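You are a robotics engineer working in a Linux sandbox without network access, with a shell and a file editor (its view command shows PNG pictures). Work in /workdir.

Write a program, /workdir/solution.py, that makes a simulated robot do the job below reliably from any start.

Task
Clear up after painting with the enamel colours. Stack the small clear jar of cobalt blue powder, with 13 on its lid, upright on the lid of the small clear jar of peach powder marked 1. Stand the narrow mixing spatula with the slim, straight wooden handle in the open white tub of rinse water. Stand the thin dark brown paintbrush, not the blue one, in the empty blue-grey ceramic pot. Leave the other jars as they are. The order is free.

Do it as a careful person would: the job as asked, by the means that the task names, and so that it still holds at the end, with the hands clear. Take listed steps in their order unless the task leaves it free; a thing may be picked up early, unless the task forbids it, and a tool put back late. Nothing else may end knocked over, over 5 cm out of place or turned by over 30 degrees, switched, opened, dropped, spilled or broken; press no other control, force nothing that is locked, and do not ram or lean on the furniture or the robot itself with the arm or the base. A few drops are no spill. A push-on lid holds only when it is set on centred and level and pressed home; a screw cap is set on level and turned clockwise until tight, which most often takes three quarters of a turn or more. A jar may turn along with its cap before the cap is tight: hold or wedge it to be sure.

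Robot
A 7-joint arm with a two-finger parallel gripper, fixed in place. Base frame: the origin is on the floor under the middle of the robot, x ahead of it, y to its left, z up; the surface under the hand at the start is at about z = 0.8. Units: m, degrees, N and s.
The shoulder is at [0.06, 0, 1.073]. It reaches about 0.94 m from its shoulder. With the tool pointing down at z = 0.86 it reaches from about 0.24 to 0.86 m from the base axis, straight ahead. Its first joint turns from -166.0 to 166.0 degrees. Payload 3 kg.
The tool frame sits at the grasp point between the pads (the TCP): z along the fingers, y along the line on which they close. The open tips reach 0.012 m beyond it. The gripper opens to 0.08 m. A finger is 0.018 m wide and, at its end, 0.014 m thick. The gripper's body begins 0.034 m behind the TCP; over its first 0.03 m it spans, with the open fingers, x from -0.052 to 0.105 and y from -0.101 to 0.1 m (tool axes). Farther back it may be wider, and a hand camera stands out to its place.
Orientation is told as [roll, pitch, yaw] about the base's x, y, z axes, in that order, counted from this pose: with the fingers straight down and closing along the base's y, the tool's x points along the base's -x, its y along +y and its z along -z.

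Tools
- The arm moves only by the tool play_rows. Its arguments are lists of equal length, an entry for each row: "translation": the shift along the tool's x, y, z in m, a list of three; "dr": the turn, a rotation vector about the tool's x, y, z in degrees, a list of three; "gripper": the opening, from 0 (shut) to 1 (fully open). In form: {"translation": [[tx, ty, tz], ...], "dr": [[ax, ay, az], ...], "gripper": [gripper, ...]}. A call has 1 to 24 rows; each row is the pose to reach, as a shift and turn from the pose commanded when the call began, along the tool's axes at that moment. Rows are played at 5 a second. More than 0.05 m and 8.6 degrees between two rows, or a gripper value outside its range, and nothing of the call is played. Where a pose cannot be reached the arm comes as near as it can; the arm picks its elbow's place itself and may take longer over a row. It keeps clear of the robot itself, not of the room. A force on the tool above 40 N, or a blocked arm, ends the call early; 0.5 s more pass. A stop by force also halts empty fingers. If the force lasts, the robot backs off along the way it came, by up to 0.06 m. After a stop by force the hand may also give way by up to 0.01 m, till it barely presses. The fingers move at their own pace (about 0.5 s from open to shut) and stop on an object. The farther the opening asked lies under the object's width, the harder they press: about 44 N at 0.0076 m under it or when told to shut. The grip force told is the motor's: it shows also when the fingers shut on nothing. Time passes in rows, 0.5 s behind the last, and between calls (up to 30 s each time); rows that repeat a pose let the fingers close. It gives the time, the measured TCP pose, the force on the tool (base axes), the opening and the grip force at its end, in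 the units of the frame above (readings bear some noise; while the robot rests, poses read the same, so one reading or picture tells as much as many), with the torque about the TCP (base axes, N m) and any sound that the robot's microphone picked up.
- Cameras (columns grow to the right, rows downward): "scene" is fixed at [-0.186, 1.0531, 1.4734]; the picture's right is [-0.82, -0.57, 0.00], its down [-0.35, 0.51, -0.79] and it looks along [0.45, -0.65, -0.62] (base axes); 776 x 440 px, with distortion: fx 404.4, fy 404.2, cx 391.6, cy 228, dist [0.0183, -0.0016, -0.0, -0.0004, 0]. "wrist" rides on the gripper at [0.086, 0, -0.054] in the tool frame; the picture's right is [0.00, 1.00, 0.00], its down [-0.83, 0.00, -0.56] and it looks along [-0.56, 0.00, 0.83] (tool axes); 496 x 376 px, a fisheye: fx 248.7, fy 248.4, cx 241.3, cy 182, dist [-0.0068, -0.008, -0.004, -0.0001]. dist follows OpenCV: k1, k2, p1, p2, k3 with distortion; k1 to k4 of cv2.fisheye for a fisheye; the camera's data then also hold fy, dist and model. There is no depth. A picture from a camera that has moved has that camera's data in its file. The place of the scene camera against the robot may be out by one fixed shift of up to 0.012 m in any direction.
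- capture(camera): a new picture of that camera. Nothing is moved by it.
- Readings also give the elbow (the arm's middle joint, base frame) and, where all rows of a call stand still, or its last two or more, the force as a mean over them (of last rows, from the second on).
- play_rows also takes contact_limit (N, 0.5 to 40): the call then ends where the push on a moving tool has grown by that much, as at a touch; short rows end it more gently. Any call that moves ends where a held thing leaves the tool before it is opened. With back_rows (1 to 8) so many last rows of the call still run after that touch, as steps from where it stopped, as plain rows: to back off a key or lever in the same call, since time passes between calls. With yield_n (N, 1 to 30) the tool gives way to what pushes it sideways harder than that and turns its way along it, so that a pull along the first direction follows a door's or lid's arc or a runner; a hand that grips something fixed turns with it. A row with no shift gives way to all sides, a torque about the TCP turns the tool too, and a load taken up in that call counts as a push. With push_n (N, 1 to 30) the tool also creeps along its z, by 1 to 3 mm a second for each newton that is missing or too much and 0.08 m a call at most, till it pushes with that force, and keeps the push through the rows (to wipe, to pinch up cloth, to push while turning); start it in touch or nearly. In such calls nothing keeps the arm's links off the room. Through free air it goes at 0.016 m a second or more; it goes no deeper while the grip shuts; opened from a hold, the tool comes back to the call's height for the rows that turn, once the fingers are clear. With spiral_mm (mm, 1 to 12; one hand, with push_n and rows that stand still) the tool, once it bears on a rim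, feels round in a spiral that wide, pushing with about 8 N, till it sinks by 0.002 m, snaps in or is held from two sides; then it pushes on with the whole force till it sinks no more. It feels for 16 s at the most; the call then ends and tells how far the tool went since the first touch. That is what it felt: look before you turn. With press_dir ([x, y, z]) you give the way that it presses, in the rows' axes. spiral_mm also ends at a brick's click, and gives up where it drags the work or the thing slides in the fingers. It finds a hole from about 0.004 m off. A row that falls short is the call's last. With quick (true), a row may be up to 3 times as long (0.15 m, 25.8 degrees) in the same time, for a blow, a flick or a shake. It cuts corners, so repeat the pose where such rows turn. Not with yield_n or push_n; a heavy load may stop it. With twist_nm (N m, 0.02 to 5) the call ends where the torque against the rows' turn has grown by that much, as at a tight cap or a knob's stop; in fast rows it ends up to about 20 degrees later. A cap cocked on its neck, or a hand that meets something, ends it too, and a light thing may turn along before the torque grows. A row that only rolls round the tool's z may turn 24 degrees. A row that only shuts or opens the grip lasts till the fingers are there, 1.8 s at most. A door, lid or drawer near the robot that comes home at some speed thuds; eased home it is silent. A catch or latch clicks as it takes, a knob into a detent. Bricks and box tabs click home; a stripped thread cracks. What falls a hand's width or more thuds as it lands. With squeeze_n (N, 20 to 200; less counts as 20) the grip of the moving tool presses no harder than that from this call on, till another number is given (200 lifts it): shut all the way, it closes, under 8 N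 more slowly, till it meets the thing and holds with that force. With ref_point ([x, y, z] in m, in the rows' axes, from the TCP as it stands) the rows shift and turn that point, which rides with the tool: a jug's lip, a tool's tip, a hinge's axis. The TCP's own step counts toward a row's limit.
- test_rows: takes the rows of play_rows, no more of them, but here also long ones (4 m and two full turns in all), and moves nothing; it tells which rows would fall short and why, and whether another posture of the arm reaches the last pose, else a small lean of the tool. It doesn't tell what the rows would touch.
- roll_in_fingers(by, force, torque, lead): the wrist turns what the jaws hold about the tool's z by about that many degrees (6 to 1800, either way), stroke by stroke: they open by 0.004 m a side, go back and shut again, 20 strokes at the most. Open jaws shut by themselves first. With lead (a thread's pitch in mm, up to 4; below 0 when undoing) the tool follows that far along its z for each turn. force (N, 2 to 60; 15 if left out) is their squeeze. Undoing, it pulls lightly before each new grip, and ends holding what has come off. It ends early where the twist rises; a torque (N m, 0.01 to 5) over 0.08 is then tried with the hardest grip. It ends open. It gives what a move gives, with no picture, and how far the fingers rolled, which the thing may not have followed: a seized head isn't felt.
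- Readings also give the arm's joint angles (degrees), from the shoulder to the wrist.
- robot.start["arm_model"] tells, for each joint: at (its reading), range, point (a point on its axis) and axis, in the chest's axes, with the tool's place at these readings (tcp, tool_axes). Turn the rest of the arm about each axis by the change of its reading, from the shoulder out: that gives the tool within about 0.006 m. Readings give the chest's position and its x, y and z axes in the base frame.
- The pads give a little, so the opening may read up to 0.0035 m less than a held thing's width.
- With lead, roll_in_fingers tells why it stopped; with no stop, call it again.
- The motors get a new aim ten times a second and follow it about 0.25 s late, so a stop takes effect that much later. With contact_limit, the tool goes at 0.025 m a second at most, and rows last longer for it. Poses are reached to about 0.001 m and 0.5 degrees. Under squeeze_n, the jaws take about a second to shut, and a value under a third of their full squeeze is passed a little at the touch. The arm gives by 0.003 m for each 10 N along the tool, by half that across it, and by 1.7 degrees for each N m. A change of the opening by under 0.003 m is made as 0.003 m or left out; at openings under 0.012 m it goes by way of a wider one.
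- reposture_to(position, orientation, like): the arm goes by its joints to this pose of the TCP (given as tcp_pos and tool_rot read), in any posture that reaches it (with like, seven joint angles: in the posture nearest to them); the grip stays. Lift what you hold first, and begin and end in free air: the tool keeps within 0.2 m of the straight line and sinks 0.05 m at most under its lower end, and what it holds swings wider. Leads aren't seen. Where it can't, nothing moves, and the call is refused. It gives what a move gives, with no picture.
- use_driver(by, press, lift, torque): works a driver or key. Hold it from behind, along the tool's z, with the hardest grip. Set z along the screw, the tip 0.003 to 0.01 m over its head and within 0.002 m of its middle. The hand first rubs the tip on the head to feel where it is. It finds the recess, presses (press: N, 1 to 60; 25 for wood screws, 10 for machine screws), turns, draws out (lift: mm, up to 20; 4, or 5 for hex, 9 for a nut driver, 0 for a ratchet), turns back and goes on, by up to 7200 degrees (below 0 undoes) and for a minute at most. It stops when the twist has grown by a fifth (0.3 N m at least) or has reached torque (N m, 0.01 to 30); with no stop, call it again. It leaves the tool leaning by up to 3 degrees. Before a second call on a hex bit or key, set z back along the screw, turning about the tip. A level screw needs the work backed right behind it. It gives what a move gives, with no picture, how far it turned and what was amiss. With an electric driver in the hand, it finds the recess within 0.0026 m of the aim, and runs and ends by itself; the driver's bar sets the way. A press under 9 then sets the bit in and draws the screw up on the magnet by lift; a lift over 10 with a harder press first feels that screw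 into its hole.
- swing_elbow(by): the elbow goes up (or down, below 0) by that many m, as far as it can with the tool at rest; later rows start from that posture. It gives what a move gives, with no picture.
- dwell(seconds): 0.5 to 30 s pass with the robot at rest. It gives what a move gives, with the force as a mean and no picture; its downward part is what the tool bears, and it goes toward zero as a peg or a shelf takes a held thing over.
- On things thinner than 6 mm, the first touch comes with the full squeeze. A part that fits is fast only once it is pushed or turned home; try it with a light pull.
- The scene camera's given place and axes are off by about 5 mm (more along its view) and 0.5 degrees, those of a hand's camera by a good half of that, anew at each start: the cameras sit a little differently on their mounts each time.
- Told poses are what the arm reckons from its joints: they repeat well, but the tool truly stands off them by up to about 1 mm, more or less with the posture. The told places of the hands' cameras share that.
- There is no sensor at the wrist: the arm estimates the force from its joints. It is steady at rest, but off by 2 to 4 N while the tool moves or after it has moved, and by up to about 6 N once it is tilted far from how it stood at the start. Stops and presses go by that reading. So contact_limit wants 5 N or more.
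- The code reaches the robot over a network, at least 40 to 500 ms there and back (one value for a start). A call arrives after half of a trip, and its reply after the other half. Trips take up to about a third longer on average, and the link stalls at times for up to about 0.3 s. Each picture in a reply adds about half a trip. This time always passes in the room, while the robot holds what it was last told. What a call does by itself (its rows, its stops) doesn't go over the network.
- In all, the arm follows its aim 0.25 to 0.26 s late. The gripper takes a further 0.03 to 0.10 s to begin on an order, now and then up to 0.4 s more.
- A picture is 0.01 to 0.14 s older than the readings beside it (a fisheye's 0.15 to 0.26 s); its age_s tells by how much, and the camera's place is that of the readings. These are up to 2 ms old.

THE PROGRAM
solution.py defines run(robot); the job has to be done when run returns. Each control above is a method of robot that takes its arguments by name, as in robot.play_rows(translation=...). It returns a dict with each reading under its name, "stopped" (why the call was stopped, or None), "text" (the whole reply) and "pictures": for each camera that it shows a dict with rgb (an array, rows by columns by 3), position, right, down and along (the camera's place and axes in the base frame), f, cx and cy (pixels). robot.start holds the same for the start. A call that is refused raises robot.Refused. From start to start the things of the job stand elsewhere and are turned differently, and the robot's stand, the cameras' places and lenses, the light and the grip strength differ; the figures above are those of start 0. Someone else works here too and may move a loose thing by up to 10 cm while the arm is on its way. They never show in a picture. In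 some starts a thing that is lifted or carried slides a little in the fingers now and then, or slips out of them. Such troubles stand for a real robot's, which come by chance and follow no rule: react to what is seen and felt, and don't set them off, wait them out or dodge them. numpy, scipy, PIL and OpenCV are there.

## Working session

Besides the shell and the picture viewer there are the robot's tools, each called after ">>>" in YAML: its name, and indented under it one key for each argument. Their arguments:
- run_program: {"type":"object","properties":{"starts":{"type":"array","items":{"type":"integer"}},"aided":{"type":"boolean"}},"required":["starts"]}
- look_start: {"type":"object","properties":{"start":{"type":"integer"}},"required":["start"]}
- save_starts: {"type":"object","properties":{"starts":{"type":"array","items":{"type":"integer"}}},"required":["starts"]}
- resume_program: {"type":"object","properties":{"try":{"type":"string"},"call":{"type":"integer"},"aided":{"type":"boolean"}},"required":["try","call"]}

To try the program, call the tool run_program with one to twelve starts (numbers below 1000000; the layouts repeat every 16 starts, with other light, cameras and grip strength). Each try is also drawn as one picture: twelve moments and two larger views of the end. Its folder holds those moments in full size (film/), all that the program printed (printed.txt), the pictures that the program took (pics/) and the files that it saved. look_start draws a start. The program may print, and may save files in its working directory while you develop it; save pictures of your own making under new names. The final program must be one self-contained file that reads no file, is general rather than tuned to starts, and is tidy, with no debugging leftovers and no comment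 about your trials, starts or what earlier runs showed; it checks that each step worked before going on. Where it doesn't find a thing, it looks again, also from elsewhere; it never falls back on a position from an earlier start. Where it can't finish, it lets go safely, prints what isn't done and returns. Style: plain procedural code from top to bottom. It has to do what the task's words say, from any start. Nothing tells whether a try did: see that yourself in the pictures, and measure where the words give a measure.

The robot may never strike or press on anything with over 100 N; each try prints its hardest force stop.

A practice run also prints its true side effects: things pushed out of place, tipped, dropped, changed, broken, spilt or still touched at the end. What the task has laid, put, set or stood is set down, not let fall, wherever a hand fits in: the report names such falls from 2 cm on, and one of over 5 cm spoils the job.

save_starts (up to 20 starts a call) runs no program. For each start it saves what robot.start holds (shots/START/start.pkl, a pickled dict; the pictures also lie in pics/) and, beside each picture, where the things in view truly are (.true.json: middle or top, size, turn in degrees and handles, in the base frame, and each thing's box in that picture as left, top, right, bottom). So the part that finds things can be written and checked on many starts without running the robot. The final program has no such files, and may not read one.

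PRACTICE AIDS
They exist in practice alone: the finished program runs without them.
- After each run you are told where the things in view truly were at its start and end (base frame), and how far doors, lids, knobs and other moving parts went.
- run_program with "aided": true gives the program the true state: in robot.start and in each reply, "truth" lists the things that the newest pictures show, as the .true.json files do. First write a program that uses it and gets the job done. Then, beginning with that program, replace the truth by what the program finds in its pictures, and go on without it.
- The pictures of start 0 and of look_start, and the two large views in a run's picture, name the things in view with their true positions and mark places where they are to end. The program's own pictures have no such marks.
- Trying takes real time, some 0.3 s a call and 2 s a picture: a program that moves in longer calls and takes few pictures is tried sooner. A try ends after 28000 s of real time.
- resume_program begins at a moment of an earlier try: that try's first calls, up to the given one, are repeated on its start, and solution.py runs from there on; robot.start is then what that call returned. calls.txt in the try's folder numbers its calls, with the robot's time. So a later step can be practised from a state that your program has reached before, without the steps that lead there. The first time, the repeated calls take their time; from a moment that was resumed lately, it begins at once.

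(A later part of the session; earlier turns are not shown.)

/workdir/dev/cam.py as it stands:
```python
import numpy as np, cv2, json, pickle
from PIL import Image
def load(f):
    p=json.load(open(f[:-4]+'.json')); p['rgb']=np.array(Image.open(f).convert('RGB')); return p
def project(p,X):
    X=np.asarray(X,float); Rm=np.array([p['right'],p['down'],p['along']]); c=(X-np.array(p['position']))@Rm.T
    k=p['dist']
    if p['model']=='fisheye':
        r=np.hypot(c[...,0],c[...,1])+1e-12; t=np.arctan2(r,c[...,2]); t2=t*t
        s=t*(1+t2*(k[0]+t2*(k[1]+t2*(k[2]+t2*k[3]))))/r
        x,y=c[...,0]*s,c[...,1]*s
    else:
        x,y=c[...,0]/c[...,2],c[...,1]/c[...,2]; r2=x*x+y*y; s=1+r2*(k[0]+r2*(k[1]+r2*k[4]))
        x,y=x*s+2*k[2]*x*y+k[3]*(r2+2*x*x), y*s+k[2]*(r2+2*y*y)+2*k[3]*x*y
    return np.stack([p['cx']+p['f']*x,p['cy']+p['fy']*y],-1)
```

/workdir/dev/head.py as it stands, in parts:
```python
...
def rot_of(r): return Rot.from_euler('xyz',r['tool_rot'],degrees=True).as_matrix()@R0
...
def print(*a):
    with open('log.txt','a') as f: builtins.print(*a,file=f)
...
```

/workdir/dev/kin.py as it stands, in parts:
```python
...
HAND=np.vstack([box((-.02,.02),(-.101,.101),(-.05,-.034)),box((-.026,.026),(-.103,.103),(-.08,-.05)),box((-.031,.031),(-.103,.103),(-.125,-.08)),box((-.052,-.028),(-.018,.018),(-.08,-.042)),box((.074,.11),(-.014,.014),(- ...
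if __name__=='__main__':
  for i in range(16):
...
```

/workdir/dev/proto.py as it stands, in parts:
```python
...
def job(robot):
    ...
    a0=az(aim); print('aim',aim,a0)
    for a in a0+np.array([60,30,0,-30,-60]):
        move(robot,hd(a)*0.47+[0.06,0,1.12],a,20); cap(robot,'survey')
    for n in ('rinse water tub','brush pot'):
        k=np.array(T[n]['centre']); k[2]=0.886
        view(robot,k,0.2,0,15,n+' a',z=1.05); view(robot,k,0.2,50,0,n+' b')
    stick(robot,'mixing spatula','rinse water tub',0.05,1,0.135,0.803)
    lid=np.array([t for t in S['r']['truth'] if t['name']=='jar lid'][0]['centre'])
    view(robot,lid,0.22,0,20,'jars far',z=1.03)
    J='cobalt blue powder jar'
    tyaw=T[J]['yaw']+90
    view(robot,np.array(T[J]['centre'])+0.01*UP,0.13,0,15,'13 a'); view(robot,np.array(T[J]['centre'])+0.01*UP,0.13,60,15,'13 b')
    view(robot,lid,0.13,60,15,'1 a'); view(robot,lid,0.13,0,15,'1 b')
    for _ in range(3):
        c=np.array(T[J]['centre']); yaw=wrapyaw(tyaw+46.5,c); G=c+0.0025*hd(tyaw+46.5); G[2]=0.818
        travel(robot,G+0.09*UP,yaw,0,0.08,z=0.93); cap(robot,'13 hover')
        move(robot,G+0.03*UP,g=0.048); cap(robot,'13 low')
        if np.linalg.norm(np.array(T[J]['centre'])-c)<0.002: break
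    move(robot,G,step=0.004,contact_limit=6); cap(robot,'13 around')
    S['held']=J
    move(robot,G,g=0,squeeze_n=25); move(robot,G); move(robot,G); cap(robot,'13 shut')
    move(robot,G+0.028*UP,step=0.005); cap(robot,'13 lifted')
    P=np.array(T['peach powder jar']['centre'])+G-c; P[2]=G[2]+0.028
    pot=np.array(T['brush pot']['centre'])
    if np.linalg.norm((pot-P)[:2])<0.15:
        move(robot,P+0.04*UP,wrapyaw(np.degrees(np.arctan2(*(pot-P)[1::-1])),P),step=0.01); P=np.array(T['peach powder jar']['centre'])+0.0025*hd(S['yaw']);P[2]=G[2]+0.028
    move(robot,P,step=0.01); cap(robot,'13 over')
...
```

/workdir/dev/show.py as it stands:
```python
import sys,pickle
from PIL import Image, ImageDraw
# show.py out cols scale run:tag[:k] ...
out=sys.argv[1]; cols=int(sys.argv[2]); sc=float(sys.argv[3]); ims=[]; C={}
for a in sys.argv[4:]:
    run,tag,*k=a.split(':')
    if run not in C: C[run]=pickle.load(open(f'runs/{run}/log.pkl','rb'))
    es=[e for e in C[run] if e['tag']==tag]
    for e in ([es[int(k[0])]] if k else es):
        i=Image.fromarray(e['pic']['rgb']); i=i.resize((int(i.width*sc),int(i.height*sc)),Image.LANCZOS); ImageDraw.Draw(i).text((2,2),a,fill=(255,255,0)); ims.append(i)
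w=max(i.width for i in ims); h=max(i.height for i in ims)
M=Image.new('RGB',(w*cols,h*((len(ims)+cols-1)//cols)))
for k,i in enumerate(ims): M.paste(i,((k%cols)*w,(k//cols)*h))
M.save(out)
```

```bash
cd /workdir; cat > dev/fing.py <<'E'
import sys; sys.path.insert(0,'dev')
from cam import *; from lib import rot_of
ims=[]
for i in range(16):
    s=pickle.load(open(f'shots/{i}/start.pkl','rb')); p=s['pictures']['wrist']; R=rot_of(s)
    print(i,np.round(R.T@(p['position']-s['tcp_pos'])*1000,1),np.round(R.T@p['along'],3),np.round(R.T@p['right'],3),p['f'],p['cx'],p['cy'],p['dist'],p['rgb'].shape,s['finger_gap'])
    if i in (0,1,2,5):
        a=p['rgb'][230:350,60:180]; b=p['rgb'][230:350,305:425]
        ims.append(cv2.resize(np.vstack([a,b]),None,fx=3,fy=3,interpolation=cv2.INTER_CUBIC))
Image.fromarray(np.hstack(ims)).save('view/a.png')
E
python3 dev/fing.py
```

```text
0 [ 85.4   0.7 -54.6] [-0.563  0.001  0.827] [0.002 1.    0.   ] 248.7 241.3 182.0 [-0.0068 -0.008  -0.004  -0.0001] (376, 496, 3) 0.0801
1 [ 87.1   0.3 -54.4] [-0.563  0.     0.827] [ 0.  1. -0.] 248.7 241.3 182.0 [-0.0068 -0.008  -0.004  -0.0001] (376, 496, 3) 0.08
2 [ 86.5   1.1 -54.3] [-0.562  0.001  0.827] [-0.001  1.    -0.002] 248.7 241.3 182.0 [-0.0068 -0.008  -0.004  -0.0001] (376, 496, 3) 0.0799
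3 [ 86.2   1.2 -54.2] [-0.562 -0.001  0.828] [-0.001  1.     0.   ] 248.7 241.3 182.0 [-0.0068 -0.008  -0.004  -0.0001] (376, 496, 3) 0.08
4 [ 86.   -0.7 -54.3] [-0.563 -0.001  0.826] [-0.001  1.     0.001] 248.7 241.3 182.0 [-0.0068 -0.008  -0.004  -0.0001] (376, 496, 3) 0.0799
5 [ 85.5  -0.3 -54. ] [-0.563 -0.     0.826] [-0.  1. -0.] 248.7 241.3 182.0 [-0.0068 -0.008  -0.004  -0.0001] (376, 496, 3) 0.08
6 [ 85.5   0.8 -54.5] [-0.562 -0.002  0.827] [-0.001  1.     0.002] 248.7 241.3 182.0 [-0.0068 -0.008  -0.004  -0.0001] (376, 496, 3) 0.08
7 [ 86.4  -1.  -54.5] [-0.561  0.001  0.828] [0.001 1.    0.   ] 248.7 241.3 182.0 [-0.0068 -0.008  -0.004  -0.0001] (376, 496, 3) 0.08
8 [ 85.2  -0.4 -54.3] [-0.562 -0.002  0.827] [-0.003  1.     0.001] 248.7 241.3 182.0 [-0.0068 -0.008  -0.004  -0.0001] (376, 496, 3) 0.08
9 [ 86.3   0.5 -54.3] [-0.563  0.001  0.826] [ 0.     1.    -0.001] 248.7 241.3 182.0 [-0.0068 -0.008  -0.004  -0.0001] (376, 496, 3) 0.0801
10 [ 87.2   0.5 -54.4] [-0.562  0.     0.827] [-0.001  1.    -0.001] 248.7 241.3 182.0 [-0.0068 -0.008  -0.004  -0.0001] (376, 496, 3) 0.0799
11 [ 85.7   0.7 -54.4] [-0.562 -0.002  0.827] [-0.001  1.     0.002] 248.7 241.3 182.0 [-0.0068 -0.008  -0.004  -0.0001] (376, 496, 3) 0.0802
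12 [ 85.1  -0.2 -54.4] [-0.564  0.     0.826] [0. 1. 0.] 248.7 241.3 182.0 [-0.0068 -0.008  -0.004  -0.0001] (376, 496, 3) 0.08
13 [ 85.   -0.4 -54.5] [-0.563  0.002  0.827] [ 0.002  1.    -0.   ] 248.7 241.3 182.0 [-0.0068 -0.008  -0.004  -0.0001] (376, 496, 3) 0.0799
14 [ 85.4   0.8 -54.4] [-0.562 -0.     0.827] [0.001 1.    0.001] 248.7 241.3 182.0 [-0.0068 -0.008  -0.004  -0.0001] (376, 496, 3) 0.0801
15 [ 86.8  -1.  -54.3] [-0.562 -0.     0.827] [-0.001  1.    -0.001] 248.7 241.3 182.0 [-0.0068 -0.008  -0.004  -0.0001] (376, 496, 3) 0.0799
```

View /workdir/view/a.png

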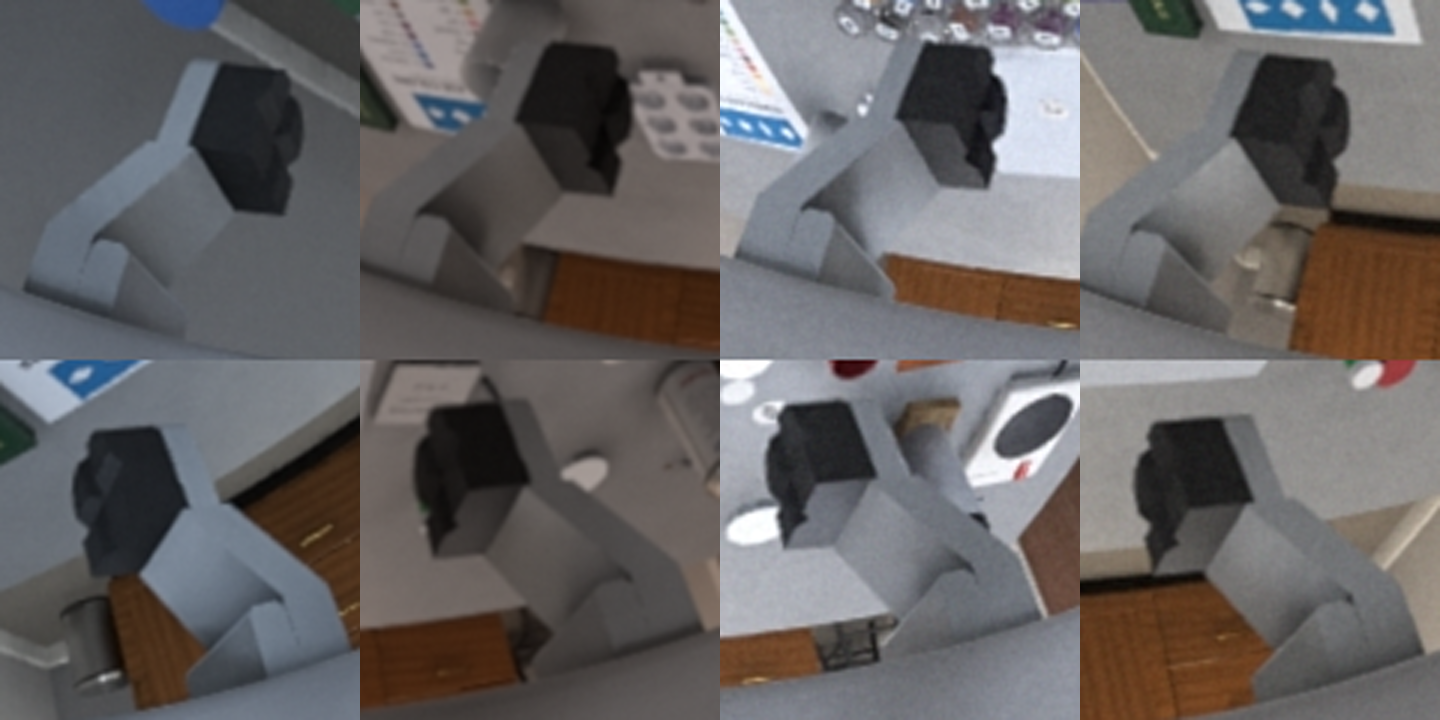

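```bash
cd /workdir; cat > dev/t.py <<'E'
import sys; sys.path.insert(0,'dev')
from cam import *; from lib import rot_of
for run in ('005_start19','005_start25'):
    L=pickle.load(open(f'runs/{run}/log.pkl','rb'))
    o=[]
    for e in L:
        if e['cam']!='wrist': continue
        s=e['state']; p=e['pic']; R=rot_of(s)
        o.append(np.r_[R.T@(p['position']-s['tcp_pos'])*1000,np.degrees(R.T@p['right'])[[0,2]],(R@[0.086,0,-0.0543]+s['tcp_pos']-p['position'])*1000])
    o=np.array(o); print(np.round(o[:12],1)); print(o.mean(0).round(2),o.std(0).round(2))
E
python3 dev/t.py
```

```text
[[ 87.4   0.5 -54.   -0.1  -0.    0.9   1.2  -0.2]
 [ 87.4  -0.8 -54.1   0.    0.1   0.5   1.5  -0.3]
 [ 86.6  -0.5 -54.2   0.    0.1   0.5   0.6  -0.1]
 [ 86.4  -0.6 -54.4   0.    0.    0.5   0.5  -0.2]
 [ 85.9  -0.5 -54.4   0.   -0.    0.3   0.4  -0.1]
 [ 86.6  -0.5 -54.1  -0.   -0.    0.7   0.4   0. ]
 [ 87.8  -0.9 -54.4  -0.1   0.1   0.7   1.9  -0.1]
 [ 87.4  -0.2 -54.1  -0.    0.1   0.6   1.3  -0.2]
 [ 87.1   0.6 -54.2   0.    0.1   0.3   1.2   0.1]
 [ 87.3  -0.4 -53.9  -0.1   0.    0.5   1.3  -0.1]
 [ 87.2   0.2 -54.3  -0.    0.1   0.2   1.2  -0.2]
 [ 86.9  -1.  -54.3   0.   -0.    0.8   1.   -0.5]]
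[ 8.672e+01 -4.900e-01 -5.438e+01  1.000e-02  2.000e-02  5.000e-01
  1.000e+00 -6.000e-02] [0.56 0.47 0.3  0.04 0.05 0.2  0.27 0.17]
[[ 86.9  -0.7 -53.8   0.   -0.1  -0.3   1.2   0.1]
 [ 86.3  -0.9 -54.5   0.1   0.1  -0.4   0.8  -0.2]
 [ 85.8  -1.2 -54.1   0.1  -0.1  -0.3   1.2   0.2]
 [ 86.2   0.  -54.7   0.1   0.1   0.   -0.   -0.4]
 [ 85.4  -0.2 -54.6   0.    0.1  -0.2   0.7  -0.1]
 [ 85.9  -0.7 -54.7  -0.    0.   -0.1   0.7  -0.4]
 [ 86.5  -0.7 -54.2   0.    0.   -0.2   0.9   0. ]
 [ 86.9  -0.7 -54.    0.   -0.1   0.    1.2   0. ]
 [ 87.1  -0.2 -54.1  -0.   -0.1  -0.4   1.1   0.2]
 [ 86.5  -0.9 -54.2   0.   -0.    0.1   1.1  -0.1]
 [ 86.8  -0.6 -54.3  -0.    0.   -0.2   0.9  -0.1]
 [ 86.9  -0.4 -54.    0.1   0.   -0.4   1.   -0.2]]
[ 8.635e+01 -5.300e-01 -5.429e+01  4.000e-02 -1.000e-02 -2.600e-01
  7.800e-01 -5.000e-02] [0.5  0.32 0.28 0.04 0.06 0.16 0.28 0.22]
```

```bash
cd /workdir; cat > dev/vis.py <<'E'
import numpy as np, cv2, pickle, glob
from PIL import Image
from scipy.spatial.transform import Rotation as Rot
from scipy.optimize import least_squares
from scipy import ndimage as ndi
R0=np.diag([-1.,1.,-1.]); UP=np.array([0,0,1.])
def rot_of(r): return Rot.from_euler('xyz',r['tool_rot'],degrees=True).as_matrix()@R0
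def hd(a): return np.array([np.cos(np.radians(a)),np.sin(np.radians(a)),0])
def lens(p,c):
    k=p['dist']; r=np.hypot(c[...,0],c[...,1])+1e-12; t=np.arctan2(r,c[...,2]); t2=t*t
    s=t*(1+t2*(k[0]+t2*(k[1]+t2*(k[2]+t2*k[3]))))/r
    s=np.where(t<1.35,s,1e3/r)
    return np.stack([p['cx']+p['f']*c[...,0]*s,p['cy']+p['fy']*c[...,1]*s],-1)
def project(v,X): return lens(v,(np.asarray(X)-v['at'])@v['axes'])
def sample(img,uv):
    uv=np.asarray(uv,np.float32); sh=uv.shape[:-1]; m=uv.reshape(-1,sh[-1],2)
    o=cv2.remap(img,m[...,0],m[...,1],cv2.INTER_LINEAR); return o.reshape(sh+img.shape[2:])
NOM_AT=np.array([0.086,0,-0.0543]); NOM_AX=np.array([[0,1,0],[-0.8268,0,-0.5625],[-0.5625,0,0.8268]]).T
PAD=dict(x=0.009,z=0.012,v=0.009)
def calibrate(grey,pic,gap,pad=PAD):
    g=cv2.GaussianBlur(np.log(grey.astype(np.float32)+8),(0,0),0.8)
    t=np.linspace(0.2,0.8,8)[:,None]; P=[];N=[]
    for s in (-1,1):
        corner=np.array([pad['x'],s*(gap/2+pad['v']),pad['z']])
        P+=[corner+t*[0,-s*0.0065,0],corner+t*[0,0,-0.018]]; N+=[np.tile([0,0,1.],(8,1)),np.tile([0,s*1.,0],(8,1))]
    P=np.vstack(P); N=np.vstack(N)
    def px(m,X): return lens(pic,(X-NOM_AT-m[:3])@NOM_AX@Rot.from_rotvec([0,0,m[3]]).as_matrix())
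    def contrast(m): return (sample(g,px(m,P+0.0006*N)[None])-sample(g,px(m,P-0.0006*N)[None]))[0]
    r=np.arange(-0.007,0.0071,0.0007)
    grid=np.stack(np.meshgrid(r,r,r),-1).reshape(-1,1,3)
    c=sample(g,lens(pic,(P+0.0006*N-NOM_AT-grid)@NOM_AX))-sample(g,lens(pic,(P-0.0006*N-NOM_AT-grid)@NOM_AX))
    m=np.r_[grid[np.argmax(np.minimum(c,0.5).sum(1)),0],0]
    from scipy.optimize import minimize
    o=minimize(lambda u:-contrast(m+u*[1e-3,1e-3,1e-3,1e-2]).mean(),np.zeros(4),method='Nelder-Mead',options=dict(initial_simplex=np.vstack([np.zeros(4),0.4*np.eye(4)]),xatol=0.01,fatol=1e-5))
    m=m+o.x*[1e-3,1e-3,1e-3,1e-2]
    return m,contrast(m).reshape(4,8).mean(1)
def mkview(e,m,src='tcp'):
    p=dict(e['pic']); s=e['state']; R=rot_of(s); ax=NOM_AX@Rot.from_rotvec([0,0,m[3]]).as_matrix()
    if src=='tcp': p['at']=s['tcp_pos']+R@(NOM_AT+m[:3]); p['axes']=R@ax
    else:
        R=np.c_[p['right'],p['down'],p['along']]@NOM_AX.T; p['at']=p['position']+R@m[:3]; p['axes']=R@ax
    p['img']=p['rgb'].astype(np.float32); p['gap']=s['finger_gap']; return p
def grid(c,half,res,z):
    a=np.arange(-half,half+res/2,res); X,Y=np.meshgrid(c[0]+a,c[1]+a); return np.stack([X,Y,np.full_like(X,z)],-1)
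def loadrun(run):
    L=pickle.load(open(f'runs/{run}/log.pkl','rb'))
    sv=[e for e in L if e['tag']=='survey']
    med=np.median([e['pic']['rgb'].mean(2) for e in sv],0)
    m,q=calibrate(med,sv[0]['pic'],np.mean([e['state']['finger_gap'] for e in sv]))
    return L,m,q
RUNS=['004_start2']+[f'005_start{i}' for i in (16,19,21,22,23,24,25,27)]
E
cat > dev/t.py <<'E'
import sys; sys.path.insert(0,'dev')
from vis import *
rows=[]
for run in RUNS:
    L,m,q=loadrun(run); print(run,np.round(m[:3]*1000,1),round(np.degrees(m[3]),2),q.round(2))
    if run in ('005_start19','005_start22','005_start27'):
        row=[]
        for tag in ('13 a','13 b','1 a','1 b','13 hover'):
            e=[e for e in L if e['tag']==tag][0]; v=mkview(e,m)
            c=np.array([e for e in L if e['tag']=='13 hover'][0]['known']['cobalt blue powder jar' if '13' in tag else 'peach powder jar']['centre'])
            im=sample(v['rgb'],project(v,grid(c,0.03,0.0002,0.82))).copy(); 
            for a in range(0,360,10): cv2.circle(im,(int(150+95*np.cos(np.radians(a))),int(150+95*np.sin(np.radians(a)))),1,(0,255,0))
            row.append(im[::-1])
        rows.append(np.hstack(row))
Image.fromarray(np.vstack(rows)).save('view/a.png')
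E
python3 dev/t.py
```

```text
004_start2 [ 2.5  2.3 -2.1] 0.43 [0.6  0.79 0.57 0.88]
005_start16 [3.7 2.9 1. ] 0.32 [0.62 0.72 0.59 0.8 ]
005_start19 [1.4 0.3 0.5] 0.29 [0.69 0.84 0.84 0.87]
005_start21 [-3.8  0.7  5.4] -0.11 [0.87 0.88 0.43 0.9 ]
005_start22 [ 0.2 -3.3  3. ] -0.07 [0.84 0.87 0.76 0.86]
005_start23 [ 5.8  0.5 -2.9] 0.13 [0.77 0.82 0.47 0.9 ]
005_start24 [ 2.3  0.4 -0.7] -0.1 [0.78 0.85 0.47 0.9 ]
005_start25 [ 0.3 -0.2  0.4] -0.03 [0.56 0.78 0.77 0.81]
005_start27 [ 1.   0.6 -1.2] 0.26 [0.76 0.89 0.81 0.86]
```

View /workdir/view/a.png

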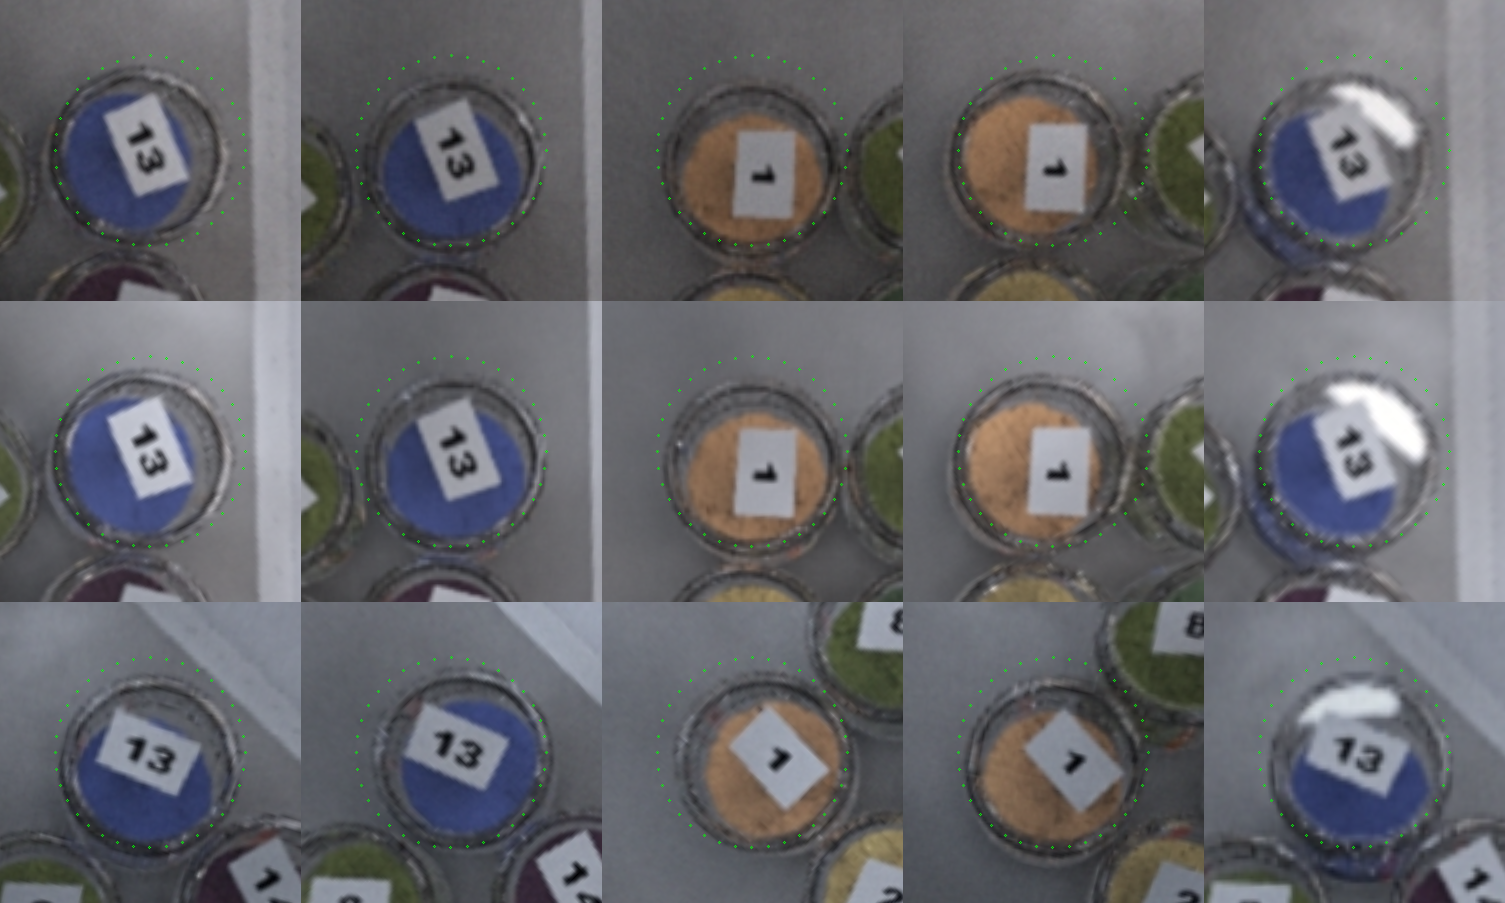

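```bash
cd /workdir; cat > dev/ba.py <<'E'
import sys; sys.path.insert(0,'dev')
from vis import *
def view6(e,m,src):
    p=dict(e['pic']); s=e['state']; R=rot_of(s); ax=NOM_AX@Rot.from_rotvec(m[3:6]).as_matrix()
    if src=='tcp': p['at']=s['tcp_pos']+R@(NOM_AT+m[:3]); p['axes']=R@ax
    else:
        R=np.c_[p['right'],p['down'],p['along']]@NOM_AX.T; p['at']=p['position']+R@m[:3]; p['axes']=R@ax
    return p
def ba(run):
    L,m,q=loadrun(run); m6=np.r_[m[:3],0,0,m[3]]
    tags=('13 a','13 b','1 a','1 b','13 hover','13 low','jars far','13 around')
    E=[e for e in L if e['tag'] in tags]
    lids={}
    for e in E:
        for t in e['truth']:
            if t['name']=='jar lid' and not any(np.hypot(*(np.subtract(t['centre'],k)[:2]))<0.01 for k in lids): lids[tuple(t['centre'])]=1
    c13=np.array(E[-1]['known']['cobalt blue powder jar']['centre'])
    pts=[np.array([*k[:2],0.82]) for k in lids if np.hypot(*(np.subtract(k,c13)[:2]))<0.095]
    res=0.0003
    for it in range(2):
        V=[view6(e,m6,'tcp') for e in E]; obs=[]
        for j,c in enumerate(pts):
            ref=min(V[:4],key=lambda v:np.linalg.norm((v['at']-c)[:2]))
            big=sample(ref['rgb'].min(2).astype(np.float32),project(ref,grid(c,0.009,res,0.82)))
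            bh=cv2.GaussianBlur(cv2.morphologyEx(big,cv2.MORPH_BLACKHAT,np.ones((9,9))),(0,0),6); y,x=np.unravel_index(bh.argmax(),bh.shape); c=grid(c,0.009,res,0.82)[y,x]
            T=sample(ref['rgb'].mean(2).astype(np.float32),project(ref,grid(c,0.0054,res,0.82)))
            for i,v in enumerate(V):
                G=grid(c,0.012,res,0.82); uv=project(v,G)
                if uv[...,1].max()>300 or uv.min()<0 or uv[...,0].max()>495: continue
                sc=cv2.matchTemplate(sample(v['rgb'].mean(2).astype(np.float32),uv),T,cv2.TM_CCOEFF_NORMED)
                sc=cv2.resize(sc,None,fx=5,fy=5,interpolation=cv2.INTER_CUBIC)
                y,x=np.unravel_index(sc.argmax(),sc.shape)
                if sc.max()>0.85: obs.append((i,j,project(v,c+res/5*np.array([x-(sc.shape[1]-1)/2,y-(sc.shape[0]-1)/2,0]))))
            pts[j]=c
        out={}
        for src in ('cam','tcp'):
            def f(u):
                V=[view6(e,u[:6],src) for e in E]; P=u[6:].reshape(-1,3)
                return np.concatenate([project(V[i],P[j])-uv for i,j,uv in obs]+[(P[:,2]-P[:,2].mean())*3000,u[3:6]*50])
            s=least_squares(f,np.r_[m6,np.ravel(pts)],loss='soft_l1',f_scale=0.7,x_scale=1e-3)
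            out[src]=s
        m6=out['tcp'].x[:6]
    for src,s in out.items():
        print(run,src,len(obs),'med',np.median(np.abs(s.fun[:2*len(obs)])).round(2),'m',(s.x[:3]*1000).round(1),np.degrees(s.x[3:6]).round(2),'z',s.x[8::3].mean().round(4),'diff',((s.x[:3]-m[:3])*1000).round(1))
    return out
if __name__=='__main__':
    R={r:{k:s.x[:6] for k,s in ba(r).items()} for r in RUNS}
    pickle.dump(R,open('dev/ba.pkl','wb'))
E
python3 dev/ba.py
```

```text
004_start2 cam 52 med 0.3 m [ 2.4  1.8 -3.7] [-0.01  0.04  0.08] z 0.8177 diff [-0.1 -0.5 -1.7]
004_start2 tcp 52 med 0.11 m [ 3.1  1.8 -5.1] [-0.01  0.23  0.31] z 0.8198 diff [ 0.6 -0.5 -3. ]
005_start16 cam 49 med 0.16 m [ 3.7  2.7 -2.2] [0.04 0.11 0.3 ] z 0.8199 diff [-0.  -0.2 -3.2]
005_start16 tcp 49 med 0.21 m [ 3.8  2.2 -1.2] [0.04 0.28 0.19] z 0.8187 diff [ 0.2 -0.7 -2.2]
005_start19 cam 50 med 0.11 m [ 1.7 -0.1 -3. ] [-0.1   0.17  0.33] z 0.8194 diff [ 0.3 -0.5 -3.5]
005_start19 tcp 50 med 0.08 m [ 1.5 -0.1 -1.3] [-0.29  0.16  0.29] z 0.8181 diff [ 0.2 -0.4 -1.7]
005_start21 cam 34 med 0.17 m [-3.6  0.2  1.5] [0.15 0.13 0.03] z 0.8203 diff [ 0.3 -0.5 -3.9]
005_start21 tcp 34 med 0.15 m [-3.4  0.5  1.7] [-0.12  0.19 -0.21] z 0.8205 diff [ 0.5 -0.2 -3.7]
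005_start22 cam 50 med 0.18 m [ 0.3 -3.5 -0.4] [-0.01  0.17 -0.19] z 0.8202 diff [ 0.1 -0.2 -3.3]
005_start22 tcp 50 med 0.13 m [ 0.8 -3.3  0.4] [-0.17  0.11 -0.14] z 0.8197 diff [ 0.6 -0.1 -2.6]
005_start23 cam 52 med 0.14 m [ 7.9  1.3 -8.7] [-0.05 -0.4   0.1 ] z 0.8205 diff [ 2.1  0.8 -5.9]
005_start23 tcp 52 med 0.15 m [ 6.2  1.4 -5.9] [-0.01 -0.34 -0.05] z 0.8203 diff [ 0.5  0.9 -3.1]
005_start24 cam 49 med 0.31 m [ 2.1 -0.1 -4.4] [ 0.1   0.22 -0.3 ] z 0.8192 diff [-0.2 -0.4 -3.7]
005_start24 tcp 49 med 0.16 m [ 2.7  0.2 -3.9] [ 0.03  0.15 -0.09] z 0.8184 diff [ 0.4 -0.2 -3.2]
005_start25 cam 49 med 0.16 m [ 0.8 -0.8 -1.5] [-0.43  0.21  0.03] z 0.8194 diff [ 0.5 -0.6 -1.9]
005_start25 tcp 49 med 0.1 m [ 1.  -0.6 -2.5] [-0.29  0.22  0.09] z 0.8201 diff [ 0.7 -0.4 -2.9]
005_start27 cam 50 med 0.12 m [ 1.3 -0.2 -3.7] [-0.32  0.37  0.3 ] z 0.8201 diff [ 0.3 -0.8 -2.4]
005_start27 tcp 50 med 0.18 m [ 2.1 -0.2 -4.2] [-0.4   0.5   0.43] z 0.8207 diff [ 1.2 -0.8 -3. ]
```

```bash
cd /workdir; sed -i 's/PAD=dict(x=0.009,z=0.012,v=0.009)/PAD=dict(x=0.0085,z=0.0107,v=0.0103)/' dev/vis.py; cat > dev/t.py <<'E'
import sys; sys.path.insert(0,'dev')
from vis import *
B=pickle.load(open('dev/ba.pkl','rb')); D=[]
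for run in RUNS:
    L,m,q=loadrun(run); D.append((B[run]['tcp'][:3]-m[:3])*1000)
    if run=='005_start22':
        row=[];raw=[]
        for e in [e for e in L if e['tag']=='survey'][1:4]:
            v=mkview(e,m); c=v['at']+v['axes'][:,2]*(0.8-v['at'][2])/v['axes'][2,2]
            row.append(sample(v['rgb'],project(v,grid(c,0.37,0.0015,0.804)))[::-1]); raw.append(v['rgb'][:,:row[-1].shape[1]])
        Image.fromarray(np.vstack([np.hstack(raw),np.hstack(row)])).save('view/a.png')
print(np.mean(D,0),np.std(D,0))
E
python3 dev/t.py
```

```text
[-1.01627567 -0.3074203   0.22103211] [0.27468149 0.49110437 0.55326464]
```

View /workdir/view/a.png

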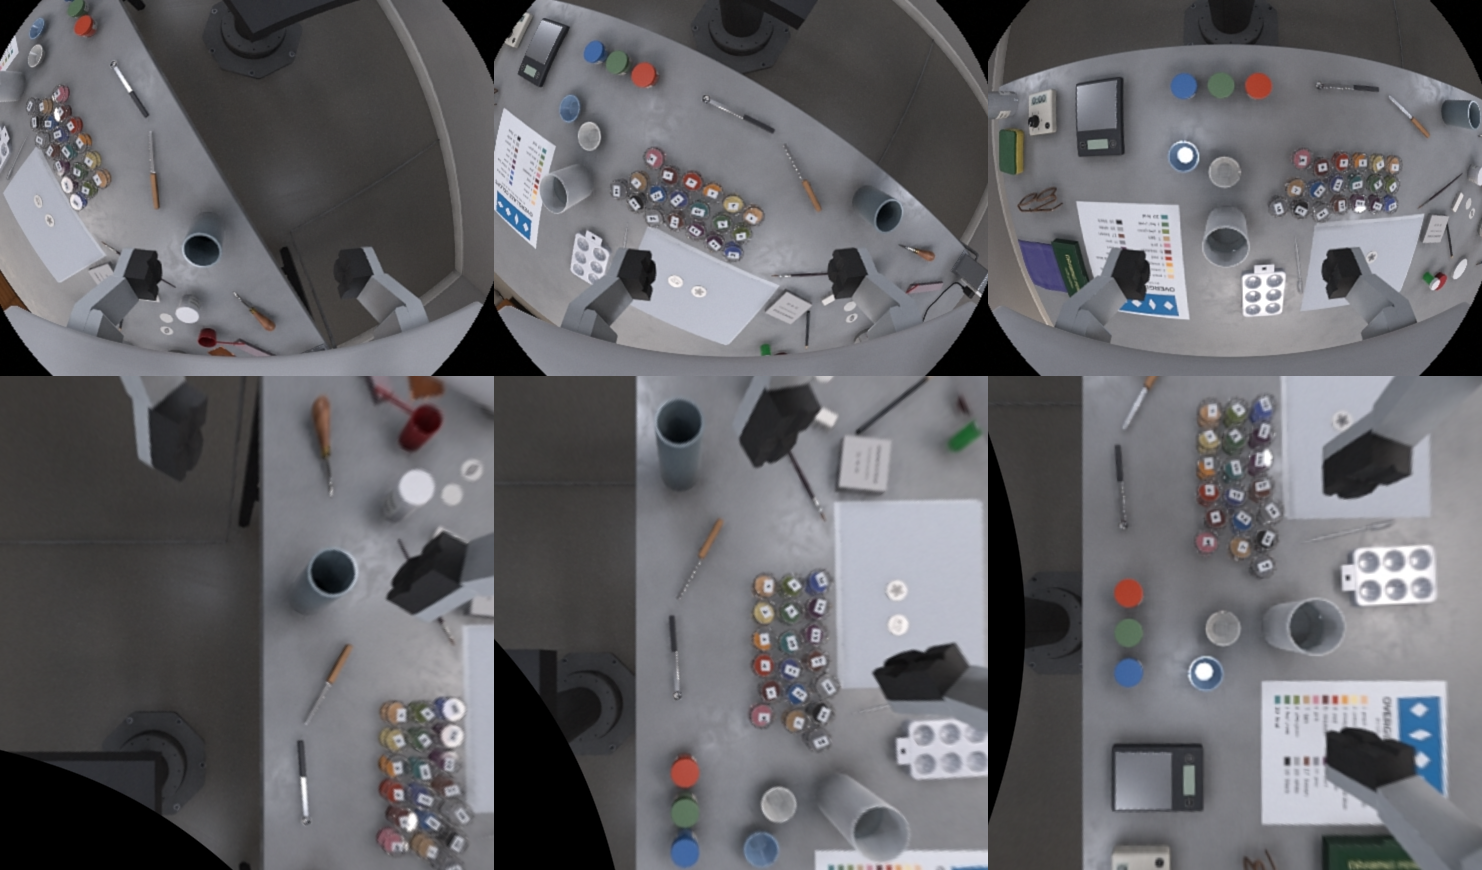

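```bash
cd /workdir; sed -i 's/PAD=dict(x=0.0085,z=0.0107,v=0.0103)/PAD=dict(x=0.0075,z=0.0109,v=0.0103)/' dev/vis.py; R=005_start19; S="mixing spatula"; B="fine brush"; python3 dev/show.py view/a.png 4 0.8 "$R:$S low" "$R:$S lifted" "$R:$S over2" "$R:$S in" "$R:$S leaned:0" "$R:$S back" "$R:$S done" "$R:$B low" "$R:$B lifted2" "$R:$B over2" "$R:$B back" "$R:$B done"
```

```text
(no output)
```

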